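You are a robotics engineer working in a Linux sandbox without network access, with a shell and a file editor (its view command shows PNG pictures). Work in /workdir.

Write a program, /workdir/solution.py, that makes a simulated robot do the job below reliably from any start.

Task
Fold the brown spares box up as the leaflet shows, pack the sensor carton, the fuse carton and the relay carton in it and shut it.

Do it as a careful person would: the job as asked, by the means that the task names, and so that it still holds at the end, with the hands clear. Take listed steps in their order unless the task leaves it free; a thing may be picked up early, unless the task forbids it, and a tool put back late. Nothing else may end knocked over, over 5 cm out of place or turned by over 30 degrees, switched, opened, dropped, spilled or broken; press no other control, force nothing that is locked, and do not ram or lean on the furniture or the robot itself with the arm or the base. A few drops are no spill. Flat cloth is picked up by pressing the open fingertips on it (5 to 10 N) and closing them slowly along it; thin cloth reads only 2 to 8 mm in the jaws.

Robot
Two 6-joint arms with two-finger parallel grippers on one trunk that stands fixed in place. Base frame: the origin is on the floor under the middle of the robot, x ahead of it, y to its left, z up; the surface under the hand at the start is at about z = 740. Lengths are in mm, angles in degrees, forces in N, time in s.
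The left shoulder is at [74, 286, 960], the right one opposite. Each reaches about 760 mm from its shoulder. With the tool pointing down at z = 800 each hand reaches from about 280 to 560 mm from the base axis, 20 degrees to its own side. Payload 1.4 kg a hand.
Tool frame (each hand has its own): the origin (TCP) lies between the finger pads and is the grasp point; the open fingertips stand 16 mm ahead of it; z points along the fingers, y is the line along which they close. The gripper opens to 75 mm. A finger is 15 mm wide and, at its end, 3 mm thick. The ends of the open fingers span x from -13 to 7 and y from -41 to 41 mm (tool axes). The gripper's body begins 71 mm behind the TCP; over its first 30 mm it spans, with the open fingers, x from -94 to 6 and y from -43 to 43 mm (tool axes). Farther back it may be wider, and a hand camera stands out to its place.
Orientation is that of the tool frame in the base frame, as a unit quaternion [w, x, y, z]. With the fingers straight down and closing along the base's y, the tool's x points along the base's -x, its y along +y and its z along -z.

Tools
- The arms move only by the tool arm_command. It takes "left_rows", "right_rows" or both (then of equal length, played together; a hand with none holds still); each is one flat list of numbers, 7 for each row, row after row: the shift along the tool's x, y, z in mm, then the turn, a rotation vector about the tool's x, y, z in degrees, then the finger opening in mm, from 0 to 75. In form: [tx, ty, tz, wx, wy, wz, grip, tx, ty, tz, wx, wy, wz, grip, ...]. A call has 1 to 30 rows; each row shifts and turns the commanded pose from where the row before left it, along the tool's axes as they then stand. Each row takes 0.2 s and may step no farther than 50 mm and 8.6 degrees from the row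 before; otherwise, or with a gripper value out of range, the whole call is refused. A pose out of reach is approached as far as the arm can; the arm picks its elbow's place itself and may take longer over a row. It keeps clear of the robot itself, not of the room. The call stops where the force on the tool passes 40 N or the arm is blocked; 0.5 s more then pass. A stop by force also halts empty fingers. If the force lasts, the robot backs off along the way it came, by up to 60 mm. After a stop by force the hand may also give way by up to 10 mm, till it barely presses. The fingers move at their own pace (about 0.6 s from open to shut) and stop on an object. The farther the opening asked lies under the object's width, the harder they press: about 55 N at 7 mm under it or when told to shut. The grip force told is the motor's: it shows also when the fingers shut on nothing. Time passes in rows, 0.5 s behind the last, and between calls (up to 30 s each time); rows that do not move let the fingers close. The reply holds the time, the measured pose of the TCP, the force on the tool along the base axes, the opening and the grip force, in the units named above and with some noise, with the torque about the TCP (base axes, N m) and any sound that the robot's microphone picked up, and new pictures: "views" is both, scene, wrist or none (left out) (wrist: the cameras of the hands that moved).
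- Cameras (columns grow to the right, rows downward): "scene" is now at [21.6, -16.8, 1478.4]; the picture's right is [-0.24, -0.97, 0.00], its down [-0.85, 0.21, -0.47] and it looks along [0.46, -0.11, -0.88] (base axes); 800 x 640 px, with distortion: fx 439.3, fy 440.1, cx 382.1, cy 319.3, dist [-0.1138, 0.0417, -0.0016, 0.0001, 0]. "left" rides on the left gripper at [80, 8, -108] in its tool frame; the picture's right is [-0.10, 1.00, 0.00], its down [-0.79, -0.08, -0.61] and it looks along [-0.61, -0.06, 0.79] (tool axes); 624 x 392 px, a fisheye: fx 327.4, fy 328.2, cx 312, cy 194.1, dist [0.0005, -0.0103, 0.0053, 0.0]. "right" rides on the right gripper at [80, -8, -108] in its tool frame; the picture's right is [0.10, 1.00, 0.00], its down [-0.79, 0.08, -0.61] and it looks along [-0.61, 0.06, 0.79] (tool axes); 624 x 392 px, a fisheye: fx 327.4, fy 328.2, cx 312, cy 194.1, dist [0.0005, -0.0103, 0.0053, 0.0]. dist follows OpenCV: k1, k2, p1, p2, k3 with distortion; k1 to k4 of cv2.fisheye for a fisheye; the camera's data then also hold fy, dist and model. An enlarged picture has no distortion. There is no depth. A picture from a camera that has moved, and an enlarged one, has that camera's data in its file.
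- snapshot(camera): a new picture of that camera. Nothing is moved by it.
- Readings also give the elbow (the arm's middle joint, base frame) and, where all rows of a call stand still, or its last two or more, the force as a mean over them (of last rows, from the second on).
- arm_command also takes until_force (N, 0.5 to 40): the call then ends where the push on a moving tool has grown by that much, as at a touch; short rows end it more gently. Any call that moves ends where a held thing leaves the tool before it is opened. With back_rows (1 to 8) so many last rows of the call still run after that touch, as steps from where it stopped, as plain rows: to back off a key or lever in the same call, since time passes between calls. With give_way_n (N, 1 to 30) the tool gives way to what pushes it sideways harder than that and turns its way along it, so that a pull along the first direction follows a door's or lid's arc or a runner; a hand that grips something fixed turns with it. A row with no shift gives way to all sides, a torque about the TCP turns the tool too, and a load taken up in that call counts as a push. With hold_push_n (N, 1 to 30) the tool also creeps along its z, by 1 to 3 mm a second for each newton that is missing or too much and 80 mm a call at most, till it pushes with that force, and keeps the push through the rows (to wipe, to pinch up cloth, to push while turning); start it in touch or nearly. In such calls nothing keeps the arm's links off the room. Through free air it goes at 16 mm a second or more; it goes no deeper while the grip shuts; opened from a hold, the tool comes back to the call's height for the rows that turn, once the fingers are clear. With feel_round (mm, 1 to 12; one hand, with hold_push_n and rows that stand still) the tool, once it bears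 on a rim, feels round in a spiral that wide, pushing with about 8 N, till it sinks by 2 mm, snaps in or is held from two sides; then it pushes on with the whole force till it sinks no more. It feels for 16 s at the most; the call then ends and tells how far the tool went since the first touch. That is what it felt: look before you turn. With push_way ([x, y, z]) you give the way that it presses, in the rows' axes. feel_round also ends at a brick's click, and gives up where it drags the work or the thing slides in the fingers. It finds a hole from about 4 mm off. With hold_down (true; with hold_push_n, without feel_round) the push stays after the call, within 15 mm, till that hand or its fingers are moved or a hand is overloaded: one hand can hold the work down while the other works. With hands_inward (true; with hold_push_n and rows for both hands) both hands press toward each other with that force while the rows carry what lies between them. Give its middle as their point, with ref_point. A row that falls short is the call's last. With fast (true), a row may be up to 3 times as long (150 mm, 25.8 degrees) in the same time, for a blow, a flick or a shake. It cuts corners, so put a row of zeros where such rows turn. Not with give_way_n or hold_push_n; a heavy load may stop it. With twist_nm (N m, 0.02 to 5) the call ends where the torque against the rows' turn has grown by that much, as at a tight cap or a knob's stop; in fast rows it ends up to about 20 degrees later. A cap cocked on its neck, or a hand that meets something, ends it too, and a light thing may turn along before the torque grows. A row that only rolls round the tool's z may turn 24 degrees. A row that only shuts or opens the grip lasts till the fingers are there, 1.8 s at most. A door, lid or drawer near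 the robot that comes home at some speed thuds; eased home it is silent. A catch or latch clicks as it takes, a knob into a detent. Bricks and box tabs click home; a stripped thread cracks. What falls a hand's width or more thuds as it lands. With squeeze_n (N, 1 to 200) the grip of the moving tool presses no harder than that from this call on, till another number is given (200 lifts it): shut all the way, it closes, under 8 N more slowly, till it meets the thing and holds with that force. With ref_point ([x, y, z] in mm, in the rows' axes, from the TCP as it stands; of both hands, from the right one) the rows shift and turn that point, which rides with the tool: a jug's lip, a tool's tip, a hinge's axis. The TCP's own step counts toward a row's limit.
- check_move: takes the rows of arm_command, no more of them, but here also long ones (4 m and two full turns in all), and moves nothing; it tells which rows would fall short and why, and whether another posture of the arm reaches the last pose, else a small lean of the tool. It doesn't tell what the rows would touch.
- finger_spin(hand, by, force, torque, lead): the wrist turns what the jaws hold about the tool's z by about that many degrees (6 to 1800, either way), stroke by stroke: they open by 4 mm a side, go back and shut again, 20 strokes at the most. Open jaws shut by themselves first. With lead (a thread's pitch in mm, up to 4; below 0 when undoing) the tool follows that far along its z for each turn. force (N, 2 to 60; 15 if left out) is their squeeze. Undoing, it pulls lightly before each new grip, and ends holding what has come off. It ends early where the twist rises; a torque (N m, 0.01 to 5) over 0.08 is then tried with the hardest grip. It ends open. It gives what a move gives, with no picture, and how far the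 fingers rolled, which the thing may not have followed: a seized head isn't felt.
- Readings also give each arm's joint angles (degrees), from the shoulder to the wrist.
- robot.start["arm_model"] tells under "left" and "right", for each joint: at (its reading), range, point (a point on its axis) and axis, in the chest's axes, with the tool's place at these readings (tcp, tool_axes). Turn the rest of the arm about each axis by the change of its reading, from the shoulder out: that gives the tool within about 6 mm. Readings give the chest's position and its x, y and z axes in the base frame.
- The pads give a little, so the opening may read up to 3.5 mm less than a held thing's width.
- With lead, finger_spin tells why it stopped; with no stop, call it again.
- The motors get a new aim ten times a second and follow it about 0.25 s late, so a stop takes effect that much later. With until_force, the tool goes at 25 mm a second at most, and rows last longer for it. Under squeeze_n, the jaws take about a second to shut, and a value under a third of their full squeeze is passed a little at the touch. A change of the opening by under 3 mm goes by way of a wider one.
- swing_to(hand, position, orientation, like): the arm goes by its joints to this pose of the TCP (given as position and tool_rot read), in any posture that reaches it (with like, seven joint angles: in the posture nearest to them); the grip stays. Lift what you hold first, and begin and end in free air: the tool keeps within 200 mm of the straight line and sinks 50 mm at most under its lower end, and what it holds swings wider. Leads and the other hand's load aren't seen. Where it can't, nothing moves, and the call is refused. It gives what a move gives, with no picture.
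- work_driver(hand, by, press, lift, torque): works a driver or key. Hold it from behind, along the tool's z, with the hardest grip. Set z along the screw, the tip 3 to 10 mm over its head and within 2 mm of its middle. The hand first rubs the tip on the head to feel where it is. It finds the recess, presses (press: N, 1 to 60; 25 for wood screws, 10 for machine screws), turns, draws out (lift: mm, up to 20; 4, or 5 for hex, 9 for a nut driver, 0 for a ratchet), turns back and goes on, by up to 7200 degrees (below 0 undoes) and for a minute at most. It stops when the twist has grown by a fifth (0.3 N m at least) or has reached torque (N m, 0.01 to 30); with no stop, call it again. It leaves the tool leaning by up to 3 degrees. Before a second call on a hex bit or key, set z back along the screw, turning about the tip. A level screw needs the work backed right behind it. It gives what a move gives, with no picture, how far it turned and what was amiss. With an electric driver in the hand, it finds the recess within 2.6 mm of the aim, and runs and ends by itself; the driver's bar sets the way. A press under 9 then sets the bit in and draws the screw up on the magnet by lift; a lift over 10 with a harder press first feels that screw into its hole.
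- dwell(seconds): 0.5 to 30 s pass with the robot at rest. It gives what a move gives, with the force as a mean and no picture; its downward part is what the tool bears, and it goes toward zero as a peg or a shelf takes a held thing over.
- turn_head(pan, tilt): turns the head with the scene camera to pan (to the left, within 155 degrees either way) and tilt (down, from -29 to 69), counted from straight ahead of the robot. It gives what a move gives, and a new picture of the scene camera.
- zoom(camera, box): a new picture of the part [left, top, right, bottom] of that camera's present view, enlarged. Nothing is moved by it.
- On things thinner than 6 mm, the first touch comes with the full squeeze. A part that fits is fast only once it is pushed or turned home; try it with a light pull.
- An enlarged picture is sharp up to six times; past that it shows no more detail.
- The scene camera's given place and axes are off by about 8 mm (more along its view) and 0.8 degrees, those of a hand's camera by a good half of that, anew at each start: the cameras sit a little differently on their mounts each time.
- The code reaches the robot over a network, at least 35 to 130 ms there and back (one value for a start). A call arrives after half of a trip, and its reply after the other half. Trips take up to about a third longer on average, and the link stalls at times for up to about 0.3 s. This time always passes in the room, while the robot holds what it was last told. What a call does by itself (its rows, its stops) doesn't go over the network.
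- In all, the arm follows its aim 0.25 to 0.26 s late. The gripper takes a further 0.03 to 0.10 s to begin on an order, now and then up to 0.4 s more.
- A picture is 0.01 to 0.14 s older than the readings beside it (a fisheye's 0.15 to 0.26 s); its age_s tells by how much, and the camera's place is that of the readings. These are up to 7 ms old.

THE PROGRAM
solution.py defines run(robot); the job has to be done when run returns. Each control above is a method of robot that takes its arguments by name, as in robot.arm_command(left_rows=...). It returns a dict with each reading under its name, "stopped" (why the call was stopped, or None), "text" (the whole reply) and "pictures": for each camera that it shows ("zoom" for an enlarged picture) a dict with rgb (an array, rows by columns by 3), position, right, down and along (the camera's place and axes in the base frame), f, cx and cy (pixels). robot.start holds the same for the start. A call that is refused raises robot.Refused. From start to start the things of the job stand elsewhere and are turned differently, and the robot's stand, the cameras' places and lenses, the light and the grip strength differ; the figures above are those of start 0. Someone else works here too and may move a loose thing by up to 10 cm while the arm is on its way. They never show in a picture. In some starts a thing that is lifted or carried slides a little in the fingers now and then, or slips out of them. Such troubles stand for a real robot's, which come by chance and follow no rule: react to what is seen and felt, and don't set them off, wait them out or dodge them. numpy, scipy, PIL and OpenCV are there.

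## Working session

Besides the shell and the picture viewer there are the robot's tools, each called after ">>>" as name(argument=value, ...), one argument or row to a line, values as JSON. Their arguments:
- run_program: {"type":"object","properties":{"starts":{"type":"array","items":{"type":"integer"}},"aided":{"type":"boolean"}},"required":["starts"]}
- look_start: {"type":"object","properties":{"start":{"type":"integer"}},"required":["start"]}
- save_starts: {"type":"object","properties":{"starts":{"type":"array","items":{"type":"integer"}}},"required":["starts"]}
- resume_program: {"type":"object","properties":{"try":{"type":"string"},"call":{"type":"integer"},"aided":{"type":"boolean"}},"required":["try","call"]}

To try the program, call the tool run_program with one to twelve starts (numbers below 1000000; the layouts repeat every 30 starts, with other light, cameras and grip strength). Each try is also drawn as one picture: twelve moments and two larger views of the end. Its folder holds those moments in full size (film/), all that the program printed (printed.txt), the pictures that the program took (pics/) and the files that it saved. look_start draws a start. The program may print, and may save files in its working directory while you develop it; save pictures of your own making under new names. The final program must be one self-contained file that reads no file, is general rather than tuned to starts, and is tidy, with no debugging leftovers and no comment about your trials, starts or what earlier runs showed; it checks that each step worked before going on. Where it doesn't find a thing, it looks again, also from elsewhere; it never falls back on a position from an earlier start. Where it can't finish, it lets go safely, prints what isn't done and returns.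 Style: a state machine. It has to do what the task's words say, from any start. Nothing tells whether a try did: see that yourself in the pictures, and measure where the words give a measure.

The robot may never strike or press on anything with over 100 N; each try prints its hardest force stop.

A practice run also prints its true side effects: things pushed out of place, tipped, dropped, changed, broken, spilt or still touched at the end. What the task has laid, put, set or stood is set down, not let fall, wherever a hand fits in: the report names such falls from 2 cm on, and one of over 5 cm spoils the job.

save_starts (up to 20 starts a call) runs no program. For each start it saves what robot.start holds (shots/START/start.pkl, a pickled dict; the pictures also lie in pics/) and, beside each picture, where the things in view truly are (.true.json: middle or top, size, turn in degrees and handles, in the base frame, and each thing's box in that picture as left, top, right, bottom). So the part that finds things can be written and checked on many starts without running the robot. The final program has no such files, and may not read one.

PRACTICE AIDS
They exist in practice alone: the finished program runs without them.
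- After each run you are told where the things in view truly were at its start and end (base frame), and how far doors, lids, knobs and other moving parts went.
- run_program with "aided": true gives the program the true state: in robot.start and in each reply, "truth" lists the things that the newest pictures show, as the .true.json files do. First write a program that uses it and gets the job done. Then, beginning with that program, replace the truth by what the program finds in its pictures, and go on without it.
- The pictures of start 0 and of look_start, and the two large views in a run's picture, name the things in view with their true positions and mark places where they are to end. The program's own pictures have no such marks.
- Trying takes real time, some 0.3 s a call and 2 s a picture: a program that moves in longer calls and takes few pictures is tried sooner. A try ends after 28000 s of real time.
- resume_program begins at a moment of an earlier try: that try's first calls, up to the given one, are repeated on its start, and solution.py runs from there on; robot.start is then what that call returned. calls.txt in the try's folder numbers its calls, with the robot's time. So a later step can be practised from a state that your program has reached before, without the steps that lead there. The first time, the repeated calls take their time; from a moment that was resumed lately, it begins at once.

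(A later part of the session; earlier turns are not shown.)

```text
truly, at the start (base frame, mm): brown spares box middle [411.0, -106.0, 741.0], turned -68.0 degrees; sensor carton middle [547.0, 278.0, 752.0], turned -57.0 degrees; brown spares box inside top [413.0, -106.0, 743.0], turned -68.0 degrees; fuse carton middle [379.0, -341.0, 750.0], turned 105.0 degrees; relay carton middle [487.0, -400.0, 753.0], turned 125.0 degrees; brown spares box right front ear middle [371.0, -252.0, 741.0], turned to 0.0 degrees (shut 90.0, open 0.0); brown spares box left front ear middle [281.0, -29.0, 741.0], turned to 0.0 degrees (shut 90.0, open 0.0); brown spares box right side middle [456.0, -218.0, 741.0], turned to 0.0 degrees (shut 90.0, open 0.0); brown spares box left side middle [366.0, 6.0, 741.0], turned to 0.0 degrees (shut 90.0, open 0.0); brown spares box front wall middle [327.0, -140.0, 741.0], turned to -0.0 degrees (shut 90.0, open 0.0); brown spares box wall top middle [306.0, -149.0, 741.0], turned to -0.0 degrees (shut 90.0, open 0.0); brown spares box inner wall middle [286.0, -157.0, 741.0], turned to 0.0 degrees (shut 90.0, open 0.0); brown spares box left back ear middle [450.0, 39.0, 741.0], turned to 0.0 degrees (shut 90.0, open 0.0); brown spares box right back ear middle [539.0, -185.0, 741.0], turned to 0.0 degrees (shut 90.0, open 0.0); brown spares box back wall middle [495.0, -73.0, 741.0], turned to -0.0 degrees (shut 90.0, open 0.0); brown spares box left lid wing middle [536.0, 63.0, 741.0], turned to 0.0 degrees (shut 90.0, open 0.0)
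truly, at the end (base frame, mm): brown spares box middle [388.0, -13.0, 741.0], turned -176.0 degrees; sensor carton middle [446.0, -9.0, 755.0], turned -176.0 degrees; brown spares box inside top [388.0, -15.0, 743.0], turned -176.0 degrees; fuse carton middle [385.0, -17.0, 753.0], turned 4.0 degrees; relay carton middle [327.0, -18.0, 756.0], turned 5.0 degrees; brown spares box wall top middle [383.0, 55.0, 780.0], turned to 85.3 degrees (shut 90.0, open 0.0); brown spares box back wall middle [393.0, -85.0, 761.0], turned to 86.9 degrees (shut 90.0, open 0.0); brown spares box front wall middle [383.0, 59.0, 761.0], turned to 89.2 degrees (shut 90.0, open 0.0); brown spares box inner wall middle [383.0, 52.0, 761.0], turned to 93.6 degrees (shut 90.0, open 0.0); brown spares box right back ear middle [313.0, -87.0, 761.0], turned to 89.5 degrees (shut 90.0, open 0.0); brown spares box lid flap middle [384.0, 47.0, 760.0], turned to 84.3 degrees (shut 90.0, open 0.0); brown spares box right front ear middle [305.0, 50.0, 761.0], turned to 89.5 degrees (shut 90.0, open 0.0); brown spares box left back ear middle [472.0, -76.0, 760.0], turned to 89.3 degrees (shut 90.0, open 0.0); brown spares box lid middle [389.0, -20.0, 777.0], turned to 95.1 degrees (shut 90.0, open 0.0); brown spares box right lid wing middle [294.0, -25.0, 763.0], turned to 99.3 degrees (shut 90.0, open 0.0); brown spares box right side middle [287.0, -20.0, 761.0], turned to 89.4 degrees (shut 90.0, open 0.0)
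truly, parts that move: brown spares box right front ear turns from 90 (shut) to 0 (open) degrees: 0 at the start, -74 to 158.9 on the way, 89.5 at the end; brown spares box left front ear turns from 90 (shut) to 0 (open) degrees: 0 at the start, -74.7 to 157.3 on the way, 89.5 at the end; brown spares box right side turns from 90 (shut) to 0 (open) degrees: 0 at the start, -0.1 to 159.1 on the way, 89.4 at the end; brown spares box left side turns from 90 (shut) to 0 (open) degrees: 0 at the start, 0 to 159.3 on the way, 90.7 at the end; brown spares box front wall turns from 90 (shut) to 0 (open) degrees: -0 at the start, -0 to 91 on the way, 89.2 at the end; brown spares box wall top turns from 90 (shut) to 0 (open) degrees: -0 at the start, -0 to 98.1 on the way, 85.3 at the end; brown spares box inner wall turns from 90 (shut) to 0 (open) degrees: 0 at the start, 0 to 109.1 on the way, 93.6 at the end; brown spares box left back ear turns from 90 (shut) to 0 (open) degrees: 0 at the start, -74.7 to 153.1 on the way, 89.3 at the end
The box is folded, packed and shut.
creep BW 86.9>86.9 L 95.1>95.1 LF 84.3>84.3
DONE t723 {}

start 126: the program ran to its end; ended at 784 s after 260 calls; force stops 1, the hardest at 40 N; side effects: none; picture: runs/103_start126/film.png
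truly, at the start (base frame, mm): brown spares box middle [388.0, 169.0, 741.0], turned -123.0 degrees; sensor carton middle [499.0, 467.0, 752.0], turned -175.0 degrees; brown spares box inside top [389.0, 168.0, 743.0], turned -123.0 degrees; fuse carton middle [275.0, -61.0, 750.0], turned 16.0 degrees; relay carton middle [418.0, -193.0, 753.0], turned 19.0 degrees; brown spares box wall top middle [293.0, 231.0, 741.0], turned to -0.0 degrees (shut 90.0, open 0.0); brown spares box inner wall middle [275.0, 243.0, 741.0], turned to 0.0 degrees (shut 90.0, open 0.0); brown spares box front wall middle [312.0, 219.0, 741.0], turned to -0.0 degrees (shut 90.0, open 0.0); brown spares box left front ear middle [378.0, 320.0, 741.0], turned to 0.0 degrees (shut 90.0, open 0.0); brown spares box right side middle [322.0, 68.0, 741.0], turned to 0.0 degrees (shut 90.0, open 0.0); brown spares box right back ear middle [397.0, 19.0, 741.0], turned to 0.0 degrees (shut 90.0, open 0.0); brown spares box right front ear middle [245.0, 119.0, 741.0], turned to 0.0 degrees (shut 90.0, open 0.0); brown spares box left side middle [454.0, 270.0, 741.0], turned to 0.0 degrees (shut 90.0, open 0.0); brown spares box right lid wing middle [476.0, -22.0, 741.0], turned to 0.0 degrees (shut 90.0, open 0.0); brown spares box back wall middle [464.0, 119.0, 741.0], turned to -0.0 degrees (shut 90.0, open 0.0); brown spares box left back ear middle [529.0, 220.0, 741.0], turned to 0.0 degrees (shut 90.0, open 0.0)
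truly, at the end (base frame, mm): brown spares box middle [389.0, -8.0, 741.0], turned -178.0 degrees; sensor carton middle [447.0, -13.0, 755.0], turned -178.0 degrees; brown spares box inside top [389.0, -10.0, 743.0], turned -178.0 degrees; brown spares box wall top middle [387.0, 60.0, 780.0], turned to 86.7 degrees (shut 90.0, open 0.0); brown spares box back wall middle [392.0, -81.0, 761.0], turned to 86.7 degrees (shut 90.0, open 0.0); brown spares box front wall middle [387.0, 64.0, 761.0], turned to 89.2 degrees (shut 90.0, open 0.0); brown spares box inner wall middle [387.0, 57.0, 761.0], turned to 92.3 degrees (shut 90.0, open 0.0); brown spares box lid flap middle [387.0, 52.0, 764.0], turned to 85.6 degrees (shut 90.0, open 0.0); brown spares box right back ear middle [312.0, -79.0, 761.0], turned to 89.3 degrees (shut 90.0, open 0.0); brown spares box right front ear middle [309.0, 58.0, 761.0], turned to 89.5 degrees (shut 90.0, open 0.0); brown spares box left back ear middle [471.0, -74.0, 760.0], turned to 89.3 degrees (shut 90.0, open 0.0); brown spares box lid middle [389.0, -15.0, 779.0], turned to 93.6 degrees (shut 90.0, open 0.0); brown spares box right lid wing middle [294.0, -16.0, 765.0], turned to 98.1 degrees (shut 90.0, open 0.0); brown spares box right side middle [287.0, -12.0, 761.0], turned to 89.0 degrees (shut 90.0, open 0.0); brown spares box left lid wing middle [484.0, -9.0, 765.0], turned to 99.0 degrees (shut 90.0, open 0.0); brown spares box left side middle [490.0, -5.0, 761.0], turned to 91.4 degrees (shut 90.0, open 0.0)
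truly, parts that move: brown spares box wall top turns from 90 (shut) to 0 (open) degrees: -0 at the start, -0 to 96 on the way, 86.7 at the end; brown spares box inner wall turns from 90 (shut) to 0 (open) degrees: 0 at the start, 0 to 109.1 on the way, 92.3 at the end; brown spares box front wall turns from 90 (shut) to 0 (open) degrees: -0 at the start, -0.1 to 91.1 on the way, 89.2 at the end; brown spares box left front ear turns from 90 (shut) to 0 (open) degrees: 0 at the start, -76.3 to 158.8 on the way, 89.5 at the end; brown spares box right side turns from 90 (shut) to 0 (open) degrees: 0 at the start, -0.1 to 159 on the way, 89 at the end; brown spares box right back ear turns from 90 (shut) to 0 (open) degrees: 0 at the start, -73.4 to 156.4 on the way, 89.3 at the end; brown spares box right front ear turns from 90 (shut) to 0 (open) degrees: 0 at the start, -73.5 to 160.7 on the way, 89.5 at the end; brown spares box left side turns from 90 (shut) to 0 (open) degrees: 0 at the start, -0.1 to 159.8 on the way, 91.4 at the end
Trouble while making room for the work: the fuse carton is not under the hand
The box is folded, packed and shut.
creep BW 86.7>86.7 L 93.6>93.6 LF 85.6>85.6
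DONE t784 {'clear': 3, 'slide': 2}

start 127: the program ran to its end; ended at 766 s after 244 calls; force stops 0; side effects: none; picture: runs/103_start127/film.png
truly, at the start (base frame, mm): brown spares box middle [454.0, -24.0, 741.0], turned -105.0 degrees; sensor carton middle [556.0, 353.0, 752.0], turned 93.0 degrees; brown spares box inside top [455.0, -25.0, 743.0], turned -105.0 degrees; fuse carton middle [316.0, -247.0, 750.0], turned -93.0 degrees; relay carton middle [499.0, -289.0, 753.0], turned -19.0 degrees; brown spares box inner wall middle [323.0, 11.0, 741.0], turned to 0.0 degrees (shut 90.0, open 0.0); brown spares box left front ear middle [397.0, 116.0, 741.0], turned to 0.0 degrees (shut 90.0, open 0.0); brown spares box wall top middle [345.0, 5.0, 741.0], turned to -0.0 degrees (shut 90.0, open 0.0); brown spares box front wall middle [366.0, 0.0, 741.0], turned to -0.0 degrees (shut 90.0, open 0.0); brown spares box left side middle [485.0, 92.0, 741.0], turned to 0.0 degrees (shut 90.0, open 0.0); brown spares box right front ear middle [334.0, -116.0, 741.0], turned to 0.0 degrees (shut 90.0, open 0.0); brown spares box right side middle [422.0, -141.0, 741.0], turned to 0.0 degrees (shut 90.0, open 0.0); brown spares box left back ear middle [572.0, 68.0, 741.0], turned to 0.0 degrees (shut 90.0, open 0.0); brown spares box back wall middle [541.0, -48.0, 741.0], turned to -0.0 degrees (shut 90.0, open 0.0); brown spares box right back ear middle [509.0, -164.0, 741.0], turned to 0.0 degrees (shut 90.0, open 0.0); brown spares box left lid wing middle [655.0, 36.0, 741.0], turned to 0.0 degrees (shut 90.0, open 0.0)
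truly, at the end (base frame, mm): brown spares box middle [388.0, -23.0, 741.0], turned -178.0 degrees; sensor carton middle [447.0, -16.0, 755.0], turned 3.0 degrees; brown spares box inside top [388.0, -25.0, 743.0], turned -178.0 degrees; brown spares box wall top middle [385.0, 45.0, 780.0], turned to 84.1 degrees (shut 90.0, open 0.0); brown spares box front wall middle [385.0, 49.0, 761.0], turned to 89.2 degrees (shut 90.0, open 0.0); brown spares box back wall middle [391.0, -96.0, 761.0], turned to 86.9 degrees (shut 90.0, open 0.0); brown spares box inner wall middle [385.0, 41.0, 762.0], turned to 94.8 degrees (shut 90.0, open 0.0); brown spares box lid flap middle [385.0, 37.0, 761.0], turned to 84.8 degrees (shut 90.0, open 0.0); brown spares box right back ear middle [311.0, -95.0, 761.0], turned to 89.4 degrees (shut 90.0, open 0.0); brown spares box right front ear middle [307.0, 42.0, 761.0], turned to 89.5 degrees (shut 90.0, open 0.0); brown spares box lid middle [388.0, -30.0, 778.0], turned to 94.6 degrees (shut 90.0, open 0.0); brown spares box right lid wing middle [293.0, -32.0, 764.0], turned to 97.9 degrees (shut 90.0, open 0.0); brown spares box right side middle [286.0, -28.0, 761.0], turned to 89.2 degrees (shut 90.0, open 0.0); brown spares box left lid wing middle [483.0, -24.0, 764.0], turned to 98.2 degrees (shut 90.0, open 0.0); brown spares box left side middle [489.0, -19.0, 761.0], turned to 89.2 degrees (shut 90.0, open 0.0)
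truly, parts that move: brown spares box inner wall turns from 90 (shut) to 0 (open) degrees: 0 at the start, 0 to 108.7 on the way, 94.8 at the end; brown spares box left front ear turns from 90 (shut) to 0 (open) degrees: 0 at the start, -32.1 to 156.6 on the way, 89.5 at the end; brown spares box wall top turns from 90 (shut) to 0 (open) degrees: -0 at the start, -0 to 98.3 on the way, 84.1 at the end; brown spares box front wall turns from 90 (shut) to 0 (open) degrees: -0 at the start, -0.1 to 91.3 on the way, 89.2 at the end; brown spares box left side turns from 90 (shut) to 0 (open) degrees: 0 at the start, -0.1 to 147.5 on the way, 89.2 at the end; brown spares box right front ear turns from 90 (shut) to 0 (open) degrees: 0 at the start, -75 to 158.3 on the way, 89.5 at the end; brown spares box right side turns from 90 (shut) to 0 (open) degrees: 0 at the start, -0.1 to 159.4 on the way, 89.2 at the end; brown spares box left back ear turns from 90 (shut) to 0 (open) degrees: 0 at the start, -32.1 to 164.2 on the way, 89.4 at the end
The box is folded, packed and shut.
creep BW 86.9>86.9 L 94.6>94.6 LF 84.8>84.8
DONE t766 {'clear': 2}

start 130: the program ran to its end; ended at 815 s after 260 calls; force stops 0; side effects: none; picture: runs/103_start130/film.png
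truly, at the start (base frame, mm): brown spares box middle [468.0, -1.0, 741.0], turned 99.0 degrees; sensor carton middle [363.0, 292.0, 752.0], turned -50.0 degrees; brown spares box inside top [467.0, -1.0, 743.0], turned 99.0 degrees; fuse carton middle [691.0, -123.0, 750.0], turned 164.0 degrees; relay carton middle [591.0, -241.0, 753.0], turned 159.0 degrees; brown spares box right lid wing middle [274.0, 79.0, 741.0], turned to 0.0 degrees (shut 90.0, open 0.0); brown spares box right back ear middle [360.0, 103.0, 741.0], turned to 0.0 degrees (shut 90.0, open 0.0); brown spares box lid middle [294.0, -30.0, 741.0], turned to -0.0 degrees (shut 90.0, open 0.0); brown spares box lid flap middle [214.0, -43.0, 741.0], turned to -0.0 degrees (shut 90.0, open 0.0); brown spares box back wall middle [379.0, -16.0, 741.0], turned to -0.0 degrees (shut 90.0, open 0.0); brown spares box right side middle [449.0, 118.0, 741.0], turned to 0.0 degrees (shut 90.0, open 0.0); brown spares box left lid wing middle [310.0, -140.0, 741.0], turned to 0.0 degrees (shut 90.0, open 0.0); brown spares box left back ear middle [399.0, -135.0, 741.0], turned to 0.0 degrees (shut 90.0, open 0.0); brown spares box right front ear middle [539.0, 132.0, 741.0], turned to 0.0 degrees (shut 90.0, open 0.0); brown spares box front wall middle [558.0, 13.0, 741.0], turned to -0.0 degrees (shut 90.0, open 0.0); brown spares box left side middle [488.0, -120.0, 741.0], turned to 0.0 degrees (shut 90.0, open 0.0)
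truly, at the end (base frame, mm): brown spares box middle [391.0, -17.0, 741.0], turned -178.0 degrees; sensor carton middle [448.0, -17.0, 755.0], turned -176.0 degrees; brown spares box inside top [391.0, -19.0, 743.0], turned -178.0 degrees; fuse carton middle [389.0, -16.0, 753.0], turned 2.0 degrees; brown spares box wall top middle [389.0, 52.0, 780.0], turned to 84.2 degrees (shut 90.0, open 0.0); brown spares box front wall middle [388.0, 55.0, 761.0], turned to 89.2 degrees (shut 90.0, open 0.0); brown spares box back wall middle [393.0, -89.0, 761.0], turned to 86.9 degrees (shut 90.0, open 0.0); brown spares box inner wall middle [389.0, 48.0, 762.0], turned to 94.7 degrees (shut 90.0, open 0.0); brown spares box lid flap middle [389.0, 43.0, 761.0], turned to 84.6 degrees (shut 90.0, open 0.0); brown spares box right back ear middle [313.0, -88.0, 761.0], turned to 89.4 degrees (shut 90.0, open 0.0); brown spares box right front ear middle [310.0, 49.0, 761.0], turned to 89.5 degrees (shut 90.0, open 0.0); brown spares box left front ear middle [467.0, 54.0, 761.0], turned to 89.5 degrees (shut 90.0, open 0.0); brown spares box left back ear middle [473.0, -82.0, 761.0], turned to 89.4 degrees (shut 90.0, open 0.0); brown spares box lid middle [391.0, -24.0, 778.0], turned to 94.8 degrees (shut 90.0, open 0.0); brown spares box right lid wing middle [296.0, -25.0, 764.0], turned to 99.1 degrees (shut 90.0, open 0.0); brown spares box right side middle [289.0, -20.0, 761.0], turned to 89.3 degrees (shut 90.0, open 0.0)
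truly, parts that move: brown spares box right lid wing turns from 90 (shut) to 0 (open) degrees: 0 at the start, 0 to 172 on the way, 99.1 at the end; brown spares box right back ear turns from 90 (shut) to 0 (open) degrees: 0 at the start, -74.3 to 160.8 on the way, 89.4 at the end; brown spares box lid turns from 90 (shut) to 0 (open) degrees: -0 at the start, -0.6 to 94.8 on the way, 94.8 at the end; brown spares box lid flap turns from 90 (shut) to 0 (open) degrees: -0 at the start, -0 to 112.5 on the way, 84.6 at the end; brown spares box back wall turns from 90 (shut) to 0 (open) degrees: -0 at the start, -0.7 to 90.7 on the way, 86.9 at the end; brown spares box right side turns from 90 (shut) to 0 (open) degrees: 0 at the start, -0.1 to 159.2 on the way, 89.3 at the end; brown spares box left lid wing turns from 90 (shut) to 0 (open) degrees: 0 at the start, 0 to 171 on the way, 98 at the end; brown spares box left back ear turns from 90 (shut) to 0 (open) degrees: 0 at the start, -72.7 to 156.4 on the way, 89.4 at the end
The box is folded, packed and shut.
creep BW 86.9>86.9 L 94.8>94.8 LF 84.6>84.6
DONE t815 {'clear': 4, 'slide': 3}

start 131: the program ran to its end; ended at 756 s after 235 calls; force stops 0; side effects: none; picture: runs/103_start131/film.png
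truly, at the start (base frame, mm): brown spares box middle [390.0, 86.0, 741.0], turned -112.0 degrees; sensor carton middle [274.0, 386.0, 752.0], turned 165.0 degrees; brown spares box inside top [392.0, 86.0, 743.0], turned -112.0 degrees; fuse carton middle [317.0, -132.0, 750.0], turned -161.0 degrees; relay carton middle [444.0, -100.0, 753.0], turned -93.0 degrees; brown spares box right front ear middle [260.0, 10.0, 741.0], turned to 0.0 degrees (shut 90.0, open 0.0); brown spares box right side middle [345.0, -25.0, 741.0], turned to 0.0 degrees (shut 90.0, open 0.0); brown spares box right back ear middle [428.0, -59.0, 741.0], turned to 0.0 degrees (shut 90.0, open 0.0); brown spares box inner wall middle [265.0, 138.0, 741.0], turned to -0.0 degrees (shut 90.0, open 0.0); brown spares box wall top middle [286.0, 129.0, 741.0], turned to -0.0 degrees (shut 90.0, open 0.0); brown spares box front wall middle [306.0, 121.0, 741.0], turned to -0.0 degrees (shut 90.0, open 0.0); brown spares box left front ear middle [351.0, 233.0, 741.0], turned to -0.0 degrees (shut 90.0, open 0.0); brown spares box left side middle [436.0, 198.0, 741.0], turned to 0.0 degrees (shut 90.0, open 0.0); brown spares box back wall middle [474.0, 52.0, 741.0], turned to -0.0 degrees (shut 90.0, open 0.0); brown spares box right lid wing middle [514.0, -84.0, 741.0], turned to 0.0 degrees (shut 90.0, open 0.0); brown spares box left back ear middle [519.0, 164.0, 741.0], turned to 0.0 degrees (shut 90.0, open 0.0)
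truly, at the end (base frame, mm): brown spares box middle [397.0, -5.0, 741.0], turned -176.0 degrees; sensor carton middle [454.0, -2.0, 755.0], turned 3.0 degrees; brown spares box inside top [397.0, -7.0, 743.0], turned -176.0 degrees; fuse carton middle [398.0, -6.0, 753.0], turned 3.0 degrees; relay carton middle [340.0, -11.0, 756.0], turned -177.0 degrees; brown spares box wall top middle [393.0, 63.0, 780.0], turned to 85.2 degrees (shut 90.0, open 0.0); brown spares box front wall middle [392.0, 67.0, 761.0], turned to 89.2 degrees (shut 90.0, open 0.0); brown spares box back wall middle [401.0, -78.0, 761.0], turned to 86.8 degrees (shut 90.0, open 0.0); brown spares box inner wall middle [393.0, 60.0, 762.0], turned to 93.7 degrees (shut 90.0, open 0.0); brown spares box lid flap middle [393.0, 55.0, 763.0], turned to 85.3 degrees (shut 90.0, open 0.0); brown spares box right back ear middle [321.0, -78.0, 760.0], turned to 89.2 degrees (shut 90.0, open 0.0); brown spares box right front ear middle [315.0, 58.0, 761.0], turned to 89.5 degrees (shut 90.0, open 0.0); brown spares box left back ear middle [481.0, -68.0, 761.0], turned to 89.2 degrees (shut 90.0, open 0.0); brown spares box lid middle [397.0, -12.0, 779.0], turned to 93.9 degrees (shut 90.0, open 0.0); brown spares box right lid wing middle [302.0, -16.0, 765.0], turned to 97.4 degrees (shut 90.0, open 0.0); brown spares box right side middle [295.0, -11.0, 761.0], turned to 89.7 degrees (shut 90.0, open 0.0)
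truly, parts that move: brown spares box right front ear turns from 90 (shut) to 0 (open) degrees: 0 at the start, -73.8 to 158.5 on the way, 89.5 at the end; brown spares box right side turns from 90 (shut) to 0 (open) degrees: 0 at the start, -0.2 to 159 on the way, 89.7 at the end; brown spares box right back ear turns from 90 (shut) to 0 (open) degrees: 0 at the start, -73.7 to 157.8 on the way, 89.2 at the end; brown spares box inner wall turns from 90 (shut) to 0 (open) degrees: -0 at the start, -0 to 108.1 on the way, 93.7 at the end; brown spares box wall top turns from 90 (shut) to 0 (open) degrees: -0 at the start, -0 to 98.7 on the way, 85.2 at the end; brown spares box front wall turns from 90 (shut) to 0 (open) degrees: -0 at the start, -0.1 to 91.2 on the way, 89.2 at the end; brown spares box left front ear turns from 90 (shut) to 0 (open) degrees: -0 at the start, -74.7 to 159.9 on the way, 89.4 at the end; brown spares box left side turns from 90 (shut) to 0 (open) degrees: 0 at the start, -0.1 to 159.3 on the way, 89.1 at the end
The box is folded, packed and shut.
creep BW 86.8>86.8 L 93.9>93.9 LF 85.3>85.3
DONE t756 {'clear': 3}

start 133: the program ran to its end; ended at 758 s after 243 calls; force stops 1, the hardest at 40 N; side effects: none; picture: runs/103_start133/film.png
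truly, at the start (base frame, mm): brown spares box middle [342.0, 37.0, 741.0], turned -112.0 degrees; sensor carton middle [415.0, 300.0, 752.0], turned -85.0 degrees; brown spares box inside top [343.0, 36.0, 743.0], turned -112.0 degrees; fuse carton middle [324.0, -243.0, 750.0], turned 96.0 degrees; relay carton middle [446.0, -262.0, 753.0], turned -41.0 degrees; brown spares box left side middle [386.0, 149.0, 741.0], turned to 0.0 degrees (shut 90.0, open 0.0); brown spares box right back ear middle [381.0, -108.0, 741.0], turned to 0.0 degrees (shut 90.0, open 0.0); brown spares box left front ear middle [301.0, 183.0, 741.0], turned to 0.0 degrees (shut 90.0, open 0.0); brown spares box right side middle [297.0, -75.0, 741.0], turned to 0.0 degrees (shut 90.0, open 0.0); brown spares box right lid wing middle [466.0, -133.0, 741.0], turned to 0.0 degrees (shut 90.0, open 0.0); brown spares box left back ear middle [470.0, 115.0, 741.0], turned to 0.0 degrees (shut 90.0, open 0.0); brown spares box front wall middle [257.0, 70.0, 741.0], turned to -0.0 degrees (shut 90.0, open 0.0); brown spares box wall top middle [236.0, 79.0, 741.0], turned to -0.0 degrees (shut 90.0, open 0.0); brown spares box inner wall middle [216.0, 87.0, 741.0], turned to 0.0 degrees (shut 90.0, open 0.0); brown spares box back wall middle [426.0, 3.0, 741.0], turned to -0.0 degrees (shut 90.0, open 0.0); brown spares box right front ear middle [212.0, -41.0, 741.0], turned to 0.0 degrees (shut 90.0, open 0.0)
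truly, at the end (base frame, mm): brown spares box middle [372.0, -6.0, 741.0], turned -177.0 degrees; sensor carton middle [432.0, -4.0, 755.0], turned -177.0 degrees; brown spares box inside top [372.0, -8.0, 743.0], turned -177.0 degrees; brown spares box wall top middle [368.0, 62.0, 780.0], turned to 85.0 degrees (shut 90.0, open 0.0); brown spares box front wall middle [368.0, 65.0, 761.0], turned to 89.2 degrees (shut 90.0, open 0.0); brown spares box back wall middle [375.0, -79.0, 761.0], turned to 86.9 degrees (shut 90.0, open 0.0); brown spares box inner wall middle [369.0, 58.0, 762.0], turned to 93.9 degrees (shut 90.0, open 0.0); brown spares box right back ear middle [296.0, -79.0, 760.0], turned to 89.3 degrees (shut 90.0, open 0.0); brown spares box lid flap middle [369.0, 54.0, 758.0], turned to 83.5 degrees (shut 90.0, open 0.0); brown spares box left front ear middle [446.0, 66.0, 761.0], turned to 89.5 degrees (shut 90.0, open 0.0); brown spares box lid middle [372.0, -13.0, 776.0], turned to 95.9 degrees (shut 90.0, open 0.0); brown spares box left back ear middle [455.0, -71.0, 760.0], turned to 89.3 degrees (shut 90.0, open 0.0); brown spares box right lid wing middle [277.0, -16.0, 762.0], turned to 96.3 degrees (shut 90.0, open 0.0); brown spares box right side middle [271.0, -11.0, 761.0], turned to 91.0 degrees (shut 90.0, open 0.0); brown spares box left lid wing middle [467.0, -7.0, 762.0], turned to 97.7 degrees (shut 90.0, open 0.0); brown spares box left side middle [473.0, -1.0, 761.0], turned to 89.7 degrees (shut 90.0, open 0.0)
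truly, parts that move: brown spares box left side turns from 90 (shut) to 0 (open) degrees: 0 at the start, 0 to 159.8 on the way, 89.7 at the end; brown spares box right back ear turns from 90 (shut) to 0 (open) degrees: 0 at the start, -75.6 to 157.6 on the way, 89.3 at the end; brown spares box left front ear turns from 90 (shut) to 0 (open) degrees: 0 at the start, -76.4 to 157.9 on the way, 89.5 at the end; brown spares box right side turns from 90 (shut) to 0 (open) degrees: 0 at the start, -0.1 to 159.6 on the way, 91 at the end; brown spares box right lid wing turns from 90 (shut) to 0 (open) degrees: 0 at the start, 0 to 169.2 on the way, 96.3 at the end; brown spares box left back ear turns from 90 (shut) to 0 (open) degrees: 0 at the start, -76.3 to 161.9 on the way, 89.3 at the end; brown spares box front wall turns from 90 (shut) to 0 (open) degrees: -0 at the start, -0.1 to 90.8 on the way, 89.2 at the end; brown spares box wall top turns from 90 (shut) to 0 (open) degrees: -0 at the start, -0 to 98.3 on the way, 85 at the end
The box is folded, packed and shut.
creep BW 86.9>86.9 L 95.9>95.9 LF 83.5>83.5
DONE t758 {'clear': 3}

start 137: the program ran to its end; ended at 758 s after 240 calls; force stops 1, the hardest at 40 N; side effects: none; picture: runs/103_start137/film.png
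truly, at the start (base frame, mm): brown spares box middle [494.0, 83.0, 741.0], turned -149.0 degrees; sensor carton middle [460.0, 322.0, 752.0], turned -95.0 degrees; brown spares box inside top [495.0, 81.0, 743.0], turned -149.0 degrees; fuse carton middle [363.0, -401.0, 750.0], turned 89.0 degrees; relay carton middle [370.0, -315.0, 753.0], turned -111.0 degrees; brown spares box right front ear middle [343.0, 98.0, 741.0], turned to 0.0 degrees (shut 90.0, open 0.0); brown spares box inner wall middle [423.0, 198.0, 741.0], turned to 0.0 degrees (shut 90.0, open 0.0); brown spares box wall top middle [435.0, 179.0, 741.0], turned to -0.0 degrees (shut 90.0, open 0.0); brown spares box front wall middle [446.0, 160.0, 741.0], turned to -0.0 degrees (shut 90.0, open 0.0); brown spares box right side middle [391.0, 20.0, 741.0], turned to 0.0 degrees (shut 90.0, open 0.0); brown spares box right back ear middle [438.0, -57.0, 741.0], turned to 0.0 degrees (shut 90.0, open 0.0); brown spares box right lid wing middle [492.0, -128.0, 741.0], turned to 0.0 degrees (shut 90.0, open 0.0); brown spares box left front ear middle [549.0, 224.0, 741.0], turned to 0.0 degrees (shut 90.0, open 0.0); brown spares box back wall middle [541.0, 5.0, 741.0], turned to -0.0 degrees (shut 90.0, open 0.0); brown spares box lid middle [586.0, -68.0, 741.0], turned to 0.0 degrees (shut 90.0, open 0.0); brown spares box left side middle [597.0, 146.0, 741.0], turned to 0.0 degrees (shut 90.0, open 0.0)
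truly, at the end (base frame, mm): brown spares box middle [380.0, -5.0, 741.0], turned -178.0 degrees; sensor carton middle [442.0, -2.0, 755.0], turned -179.0 degrees; brown spares box inside top [380.0, -7.0, 743.0], turned -178.0 degrees; brown spares box wall top middle [378.0, 64.0, 780.0], turned to 90.2 degrees (shut 90.0, open 0.0); brown spares box back wall middle [383.0, -77.0, 761.0], turned to 86.9 degrees (shut 90.0, open 0.0); brown spares box front wall middle [378.0, 67.0, 761.0], turned to 89.2 degrees (shut 90.0, open 0.0); brown spares box inner wall middle [378.0, 60.0, 761.0], turned to 88.7 degrees (shut 90.0, open 0.0); brown spares box lid flap middle [378.0, 55.0, 759.0], turned to 83.6 degrees (shut 90.0, open 0.0); brown spares box right back ear middle [303.0, -76.0, 760.0], turned to 89.3 degrees (shut 90.0, open 0.0); brown spares box left back ear middle [462.0, -71.0, 760.0], turned to 89.3 degrees (shut 90.0, open 0.0); brown spares box lid middle [381.0, -12.0, 776.0], turned to 95.7 degrees (shut 90.0, open 0.0); brown spares box right lid wing middle [286.0, -13.0, 762.0], turned to 98.6 degrees (shut 90.0, open 0.0); brown spares box right side middle [279.0, -8.0, 761.0], turned to 91.3 degrees (shut 90.0, open 0.0); brown spares box left lid wing middle [476.0, -7.0, 762.0], turned to 97.2 degrees (shut 90.0, open 0.0); brown spares box left side middle [482.0, -2.0, 761.0], turned to 89.6 degrees (shut 90.0, open 0.0); leaflet middle [766.0, 259.0, 873.0], turned -84.0 degrees
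truly, parts that move: brown spares box right front ear turns from 90 (shut) to 0 (open) degrees: 0 at the start, -75.5 to 157.3 on the way, 89.5 at the end; brown spares box inner wall turns from 90 (shut) to 0 (open) degrees: 0 at the start, 0 to 109.3 on the way, 88.7 at the end; brown spares box wall top turns from 90 (shut) to 0 (open) degrees: -0 at the start, -0 to 92.5 on the way, 90.2 at the end; brown spares box front wall turns from 90 (shut) to 0 (open) degrees: -0 at the start, -0 to 91.1 on the way, 89.2 at the end; brown spares box right side turns from 90 (shut) to 0 (open) degrees: 0 at the start, -0.1 to 159.5 on the way, 91.3 at the end; brown spares box right back ear turns from 90 (shut) to 0 (open) degrees: 0 at the start, -75.4 to 158.9 on the way, 89.3 at the end; brown spares box right lid wing turns from 90 (shut) to 0 (open) degrees: 0 at the start, 0 to 172 on the way, 98.6 at the end; brown spares box left front ear turns from 90 (shut) to 0 (open) degrees: 0 at the start, -28.3 to 157.1 on the way, 89.5 at the end
The box is folded, packed and shut.
creep BW 86.9>86.9 L 95.7>95.7 LF 83.6>83.6
DONE t758 {'slide': 2}
```

```bash
cd /workdir; mkdir -p bak103; cp p?.py bak103/; for s in 136 141 123 126 133 137; do echo "--- $s"; awk '/^==/{h=$0} /!stopped/{print h; print prev; print; n=4; next} n>0&&/^  \./{print; n--} /^  \./{prev=$0}' runs/103_start$s/log.txt | sed -E 's/ +/ /g; s/the commanded pose.*//; s/(s|f|r)\[[0-9]+, [^]]*\]//g' | cut -c1-190; done
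```

```text
--- 136
== CLEAR clear 1 t29 ck8
 .14 arm_ t44 r[211 237 31] e[-4 -2 -9] F[-1 0 -3] g41/30 
 .15 arm_ t47 r[317 184 26] e[ 0 2 28] F[ 0 -1 4] g36/0 !stopped in row 14 (right hand): the held thing left the tool; 
 .16 arm_ t49 r[321 183 110] e[0 6 0] F[-1 0 -2] g56/0 l[-159 -373 221] e[1 0 1] F[-2 2 2] g75/0 
 .17 swin t50 
 .18 swin t51 
 .19 arm_ t54 r[433 -16 199] e[ 1 2 -1] F[-2 4 1] g75/0 l[-160 -372 198] e[ 0 1 -2] F[0 1 3] g75/0 
== RAISE_SIDES ('side', -1) 0 t198 ck69
 .72 arm_ t204 r[15 6 -2] e[ 0 -4 -5] F[ 3 1 25] g0/35 l[-154 12 0] e[1 2 0] F[ 0 -6 5] g0/39 
 .73 arm_ t206 r[16 10 4] e[1 0 1] F[2 0 5] g0/35 l[-134 13 5] e[-20 3 -22] F[0 0 0] g0/0 !stopped in row 9 (left hand): the force on the tool passed its limit at 40 N (the readings are from
 .74 arm_ t212 r[17 8 0] e[ 2 -2 -3] F[ 3 1 19] g0/35 l[-125 13 17] e[-11 3 -11] F[-7 2 -4] g0/0 LS=38
 .75 arm_ t215 r[17 8 0] e[ 2 -2 -3] F[ 4 0 19] g0/35 l[-75 11 15] e[0 1 0] F[-8 -2 20] g0/1 LFE=-21 LS=144 LBE=-20
 .76 dwel t222 LFE=-75 LS=159 LBE=-75
 .77 arm_ t225 r[17 8 0] e[ 2 -2 -3] F[ 4 0 20] g0/35 l[-132 13 66] e[-2 3 -4] F[ 1 0 -1] g0/0 LFE=-40 LS=93 LBE=-40
--- 141
== CREASE_SIDES crease from below 0 t177 ck61
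 .64 arm_ t181 r[155 36 -1] e[ 0 1 -1] F[ 1 -2 6] g0/42 l[-122 34 -1] e[-2 -1 -4] F[-2 3 17] g0/40 LS=-0 box[413 -5 -2] tilt0
 .65 arm_ t184 r[143 42 4] e[ 76 7 -147] F[ 0 -1 1] g0/0 l[-124 34 4] e[-4 -1 1] F[-1 -1 4] g0/40 !stopped in row 10 (right hand): the force on the tool passed its limit at 40 N (the reading
 .66 arm_ t188 r[ 82 29 140] e[ 16 -6 -12] F[ 3 -1 -2] g0/0 l[-124 33 -1] e[-4 -2 -4] F[-4 -3 18] g0/40 LLW=4 L=4 BW=9 LS=33 RS=26 box[414 16 -2] tilt34
 .67 zoom t188 
 .68 arm_ t192 r[165 34 33] e[ 5 -1 -7] F[ 0 0 -3] g0/0 l[-116 36 37] e[ 4 1 -6] F[ 0 -1 -1] g0/40 LLW=1 L=0 BW=-0 LS=10 RS=16 box[415 -4 -1] tilt0
 .69 arm_ t194 r[215 -16 107] e[ 3 0 -3] F[-1 5 1] g0/0 l[-208 -29 105] e[ 3 2 -5] F[ 1 4 -1] g0/40 
== RAISE_SIDES ('side', -1) 0 t224 ck78
 .81 arm_ t230 r[16 6 0] e[ 1 -4 -3] F[ 4 0 25] g0/0 l[-157 12 1] e[-2 2 1] F[-1 -4 6] g0/40 
 .82 arm_ t232 r[15 7 3] e[ 0 -3 0] F[2 0 5] g0/0 l[-136 14 6] e[-22 4 -22] F[-1 1 1] g0/0 !stopped in row 9 (left hand): the force on the tool passed its limit at 40 N (the readings are fro
 .83 arm_ t238 r[17 6 1] e[ 2 -4 -2] F[ 4 -2 18] g0/0 l[-128 12 16] e[-13 2 -11] F[-8 -1 -4] g0/0 LS=33
 .84 arm_ t241 r[17 6 1] e[ 2 -4 -2] F[ 4 -1 19] g0/0 l[-79 11 12] e[-3 1 -2] F[-10 -2 20] g0/0 LBE=-19 LS=144 LFE=-19
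 .85 dwel t248 LBE=-73 LS=159 LFE=-73
 .86 arm_ t250 r[17 6 1] e[ 2 -4 -2] F[ 4 -1 19] g0/0 l[-131 14 65] e[-1 4 -5] F[ 1 0 -1] g0/0 LBE=-39 LS=92 LFE=-39
== ROLL_FRONT roll 0 t372 ck119
 .124 arm_ t389 r[ 36 -63 33] e[ 2 0 -10] F[1 0 9] g48/0 l[-35 10 -2] e[ 0 -2 -5] F[-3 1 22] g0/0 LFE=96 RFE=96 FW=91 WT=95 IW=11 box[417 -6 0] tilt0
 .125 arm_ t393 r[ 34 -58 3] e[ 0 9 -12] F[-1 0 0] g27/5 l[-33 11 3] e[ 2 -1 0] F[-1 -1 4] g0/0 !stopped in row 14 (right hand): the held thing left the tool; 
== ROLL_FRONT roll 0 t372 ck119
 .124 arm_ t389 r[ 36 -63 33] e[ 2 0 -10] F[1 0 9] g48/0 l[-35 10 -2] e[ 0 -2 -5] F[-3 1 22] g0/0 LFE=96 RFE=96 FW=91 WT=95 IW=11 box[417 -6 0] tilt0
 .126 arm_ t394 r[ 35 -59 4] e[ 0 8 -11] F[1 0 1] g27/2 l[-33 11 4] e[ 2 -1 1] F[ 0 -1 1] g0/0 !stopped in row 2 (right hand): the held thing left the tool; 
 .127 arm_ t396 r[ 36 -67 2] e[ 1 0 -12] F[-1 3 1] g27/10 l[-34 8 1] e[ 1 -4 -2] F[-2 -2 11] g0/0 WT=84 IW=69 box[410 -8 -4] tilt0
 .128 arm_ t397 r[ 35 -68 2] e[ 0 0 -8] F[-2 5 5] g25/15 l[-33 8 1] e[ 2 -4 -2] F[-2 -3 11] g0/0 IW=71
 .129 arm_ t400 r[ 36 -72 4] e[ 1 -4 -7] F[-3 3 -3] g9/54 l[-33 7 0] e[ 2 -5 -3] F[-1 -2 11] g0/0 FW=90 WT=71 IW=110 box[409 -8 -4] tilt0
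 .130 arm_ t404 l[-69 -69 38] e[-1 -3 -3] F[-3 0 21] g0/0 box[409 -9 -3] tilt1
--- 123
== RAISE_SIDES ('side', 1) 0 t132 ck48
 .49 arm_ t136 r[155 11 -1] e[ 0 1 -1] F[ 0 -3 4] g0/45 l[-16 6 2] e[-1 -4 -1] F[-4 0 24] g0/45 
 .50 arm_ t139 r[138 14 3] e[ 24 4 -25] F[-1 0 0] g0/0 l[-16 8 4] e[-1 -2 1] F[-1 2 4] g0/46 !stopped in row 9 (right hand): the force on the tool passed its limit at 40 N (the readings are 
 .51 arm_ t144 r[124 10 20] e[ 9 0 -8] F[ 7 0 -4] g0/0 l[-17 7 2] e[-2 -3 -1] F[-3 -1 19] g0/45 RS=48
 .52 arm_ t148 r[77 9 14] e[ 2 -1 0] F[ 9 -3 18] g0/0 l[-17 7 2] e[-2 -3 -1] F[-3 0 20] g0/45 RS=146 RBE=-24 RFE=-24
 .53 dwel t155 RS=159 RBE=-74 RFE=-74
 .54 arm_ t157 r[133 18 68] e[ 3 8 -2] F[ 0 0 -1] g0/0 l[-17 7 2] e[-2 -3 -1] F[-3 0 19] g0/45 RS=93 RBE=-39 RFE=-39
== ROLL_FRONT roll 0 t309 ck95
 .101 arm_ t330 r[ 36 -61 4] e[ 1 6 -11] F[ 1 -1 9] g26/16 l[-34 13 2] e[ 1 1 -1] F[-3 0 15] g0/45 IW=55 LFE=91 box[402 -8 -2] tilt0
 .102 arm_ t332 r[ 35 -68 3] e[ 0 0 -7] F[0 0 2] g23/0 l[-32 12 3] e[3 0 0] F[-2 0 3] g0/45 !stopped in row 4 (right hand): the held thing left the tool; 
 .103 arm_ t333 r[ 36 -72 4] e[ 1 -5 -7] F[ 0 3 -1] g23/2 l[-32 10 3] e[ 3 -2 0] F[-1 -1 10] g0/45 WT=84 IW=79 box[396 -9 -5] tilt0
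 .104 arm_ t336 r[ 36 -75 5] e[ 1 -7 -6] F[-2 2 -4] g8/59 l[-32 8 2] e[ 3 -4 -1] F[ 0 -2 9] g0/45 WT=71 IW=109 box[394 -10 -5] tilt0
 .105 arm_ t339 l[-71 -70 40] e[-3 -4 -1] F[-3 -1 24] g0/45 FW=90 box[393 -12 -4] tilt1
 .106 arm_ t343 r[ 30 -65 91] e[-5 3 0] F[ 0 0 -2] g26/0 l[-70 -69 38] e[-2 -3 -3] F[-3 0 22] g0/45 !heard: click, click WT=86 IW=93 box[393 -12 -4] tilt0
== FOLD_WINGS ('overfold', -1) 0 t468 ck150
 .153 arm_ t475 l[-88 184 5] e[ 1 -3 0] F[-5 -4 27] g75/0 box[323 -75 -2] tilt14
 .154 arm_ t476 l[-87 185 4] e[-14 0 -7] F[5 7 2] g72/0 !stopped in row 1 (left hand): the arm was blocked (hand on something outside); 
 .155 arm_ t478 r[195 -9 146] e[2 0 1] F[-1 0 -3] g20/0 l[-84 179 112] e[2 4 2] F[ 1 1 -2] g67/0 box[317 -81 -3] tilt0
 .156 swin t479 
 .157 swin t480 
 .158 arm_ t482 r[173 -5 110] e[0 1 0] F[1 0 2] g20/0 l[-203 -9 106] e[-3 -1 -4] F[1 3 0] g67/0 
--- 126
== CREASE_SIDES crease from below 0 t152 ck60
 .63 arm_ t156 r[155 31 -1] e[ 0 -4 -1] F[ 1 -1 5] g0/44 l[-121 33 0] e[-1 -2 -3] F[-4 -2 19] g0/39 
 .64 arm_ t158 r[142 36 5] e[ 76 1 -146] F[0 1 2] g0/0 l[-123 33 3] e[-3 -2 0] F[-2 1 3] g0/39 !stopped in row 11 (right hand): the force on the tool passed its limit at 40 N (the readings a
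 .65 arm_ t163 r[ 83 33 140] e[ 17 -2 -11] F[ 4 0 -2] g0/0 l[-124 33 1] e[-4 -2 -2] F[-4 0 14] g0/39 RS=26 LS=33 BW=9 L=4 LLW=4 box[408 16 0] tilt33
 .66 zoom t163 box[408 16 0] tilt34
 .67 arm_ t167 r[164 36 34] e[ 4 1 -6] F[ 0 0 -3] g0/0 l[-117 36 38] e[ 3 1 -5] F[-1 -1 -3] g0/39 RS=16 LS=9 BW=-0 L=0 LLW=2 box[408 -4 0] tilt0
 .68 arm_ t169 r[212 -18 107] e[ 2 -1 -3] F[0 5 0] g0/0 l[-208 -20 107] e[ 2 2 -3] F[0 5 0] g0/39 
== ROLL_FRONT roll 0 t344 ck115
 .120 arm_ t362 r[ 37 -65 35] e[ 2 -2 -9] F[-1 0 8] g48/0 l[-36 11 0] e[-1 -1 -3] F[-3 1 21] g0/39 WT=96 IW=11 FW=91 LFE=99 RFE=99 box[412 -4 1] tilt0
 .121 arm_ t366 r[ 37 -62 5] e[ 2 5 -10] F[0 0 3] g26/0 l[-33 11 3] e[ 2 -1 0] F[-1 -1 3] g0/40 !stopped in row 14 (right hand): the held thing left the tool; 
== ROLL_FRONT roll 0 t344 ck115
 .120 arm_ t362 r[ 37 -65 35] e[ 2 -2 -9] F[-1 0 8] g48/0 l[-36 11 0] e[-1 -1 -3] F[-3 1 21] g0/39 WT=96 IW=11 FW=91 LFE=99 RFE=99 box[412 -4 1] tilt0
 .122 arm_ t366 r[ 37 -61 5] e[ 2 6 -10] F[0 1 2] g26/0 l[-33 12 4] e[2 0 1] F[-2 0 2] g0/39 !stopped in row 1 (right hand): the held thing left the tool; 
 .123 arm_ t367 r[ 36 -65 4] e[ 1 2 -10] F[-2 4 3] g26/2 l[-33 9 2] e[ 2 -3 -1] F[-2 -2 9] g0/39 IW=68 box[408 -5 -1] tilt0
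 .124 arm_ t369 r[ 35 -67 4] e[ 0 0 -6] F[-2 6 5] g23/10 l[-34 9 1] e[ 1 -3 -2] F[-1 -4 9] g0/39 IW=72 box[407 -5 -2] tilt0
 .125 arm_ t371 r[ 37 -70 6] e[ 2 -2 -5] F[-1 2 -1] g9/58 l[-34 8 2] e[ 1 -4 -1] F[ 0 -1 9] g0/39 WT=71 IW=109 box[406 -6 -2] tilt0
 .126 arm_ t375 l[-69 -68 39] e[-1 -2 -2] F[-4 1 23] g0/39 FW=90 box[405 -6 -2] tilt1
--- 133
== RAISE_SIDES ('side', 1) 0 t130 ck50
 .51 arm_ t135 r[156 13 0] e[1 3 0] F[1 0 2] g0/43 l[-18 9 3] e[-3 -1 0] F[-5 -2 26] g0/42 
 .52 arm_ t137 r[135 11 3] e[ 21 1 -24] F[1 0 0] g0/0 l[-16 9 4] e[-1 -1 1] F[-1 1 2] g0/42 !stopped in row 9 (right hand): the force on the tool passed its limit at 40 N (the readings are f
 .53 arm_ t143 r[118 10 24] e[ 4 0 -3] F[ 5 0 -4] g0/0 l[-18 9 3] e[-3 -1 0] F[-4 -1 19] g0/42 RS=59
 .54 arm_ t146 r[77 9 14] e[ 2 -1 0] F[ 9 -3 20] g0/0 l[-18 9 3] e[-3 -1 0] F[-3 -1 19] g0/42 RBE=-26 RS=147 RFE=-26
 .55 dwel t153 RBE=-76 RS=160 RFE=-76
 .56 arm_ t156 r[132 16 68] e[ 2 6 -2] F[-2 0 -1] g0/0 l[-18 9 3] e[-3 -1 0] F[-3 -1 19] g0/42 RBE=-41 RS=93 RFE=-41
--- 137
== RAISE_SIDES ('side', 1) 0 t101 ck37
 .38 arm_ t105 r[155 13 0] e[0 3 0] F[ 0 -2 4] g0/43 l[-14 8 -1] e[ 1 -2 -4] F[-2 2 22] g0/43 
 .39 arm_ t108 r[132 12 3] e[ 18 2 -24] F[-1 -1 0] g0/0 l[-13 9 3] e[ 2 -1 0] F[-2 -1 4] g0/43 !stopped in row 9 (right hand): the force on the tool passed its limit at 40 N (the readings ar
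 .40 arm_ t113 r[119 10 22] e[ 5 0 -6] F[ 5 0 -5] g0/0 l[-15 8 -1] e[ 0 -2 -4] F[-2 -1 19] g0/43 RS=54
 .41 arm_ t117 r[78 10 14] e[3 0 0] F[10 -1 21] g0/0 l[-15 8 -1] e[ 0 -2 -4] F[-1 1 18] g0/43 RFE=-21 RS=145 RBE=-21
 .42 dwel t123 RFE=-76 RS=160 RBE=-75 box[400 2 -4] tilt0
 .43 arm_ t126 r[133 17 66] e[ 3 7 -4] F[ 0 -1 -2] g0/0 l[-15 8 -1] e[ 0 -2 -4] F[-3 -1 19] g0/43 RFE=-41 RS=93 RBE=-41
== ROLL_FRONT roll 0 t279 ck84
 .89 arm_ t296 r[ 40 -60 35] e[ 5 3 -9] F[ 0 0 11] g48/0 l[-35 9 -1] e[ 0 -3 -4] F[-3 1 22] g0/42 RFE=99 IW=12 WT=90 FW=91 LFE=100 LS=90 box[400 -1 -1] tilt0
 .90 arm_ t300 r[ 38 -59 3] e[ 3 8 -12] F[ 0 2 -1] g26/2 l[-33 9 4] e[ 2 -3 1] F[0 0 2] g0/43 !stopped in row 14 (right hand): the held thing left the tool; 
 .91 arm_ t301 r[ 39 -64 2] e[ 4 3 -12] F[-2 5 1] g27/3 l[-34 7 1] e[ 1 -5 -2] F[-2 -3 16] g0/42 WT=92 box[396 -2 -3] tilt0
== ROLL_FRONT roll 0 t279 ck84
 .91 arm_ t301 r[ 39 -64 2] e[ 4 3 -12] F[-2 5 1] g27/3 l[-34 7 1] e[ 1 -5 -2] F[-2 -3 16] g0/42 WT=92 box[396 -2 -3] tilt0
 .92 arm_ t303 r[ 36 -68 4] e[ 2 -1 -7] F[0 0 2] g23/1 l[-32 7 4] e[ 3 -5 1] F[-1 0 4] g0/43 !stopped in row 4 (right hand): the held thing left the tool; 
 .93 arm_ t304 r[ 37 -70 4] e[ 3 -3 -7] F[-1 3 -2] g23/1 l[-33 6 2] e[ 2 -6 -1] F[-1 4 12] g0/43 
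 .94 arm_ t307 r[ 39 -73 5] e[ 4 -5 -6] F[-3 2 -5] g8/56 l[-33 5 2] e[ 2 -7 -1] F[ 1 1 12] g0/42 IW=109 WT=71 FW=90 box[391 -3 -4] tilt0
 .95 arm_ t311 l[-71 -70 39] e[-3 -4 -2] F[-5 1 27] g0/42 box[389 -5 -2] tilt1
 .96 arm_ t314 r[ 34 -66 90] e[-1 2 -1] F[ 1 0 -3] g26/0 l[-70 -70 37] e[-2 -4 -4] F[-4 1 25] g0/43 !heard: click, click IW=86 WT=92 box[388 -6 -2] tilt0
```

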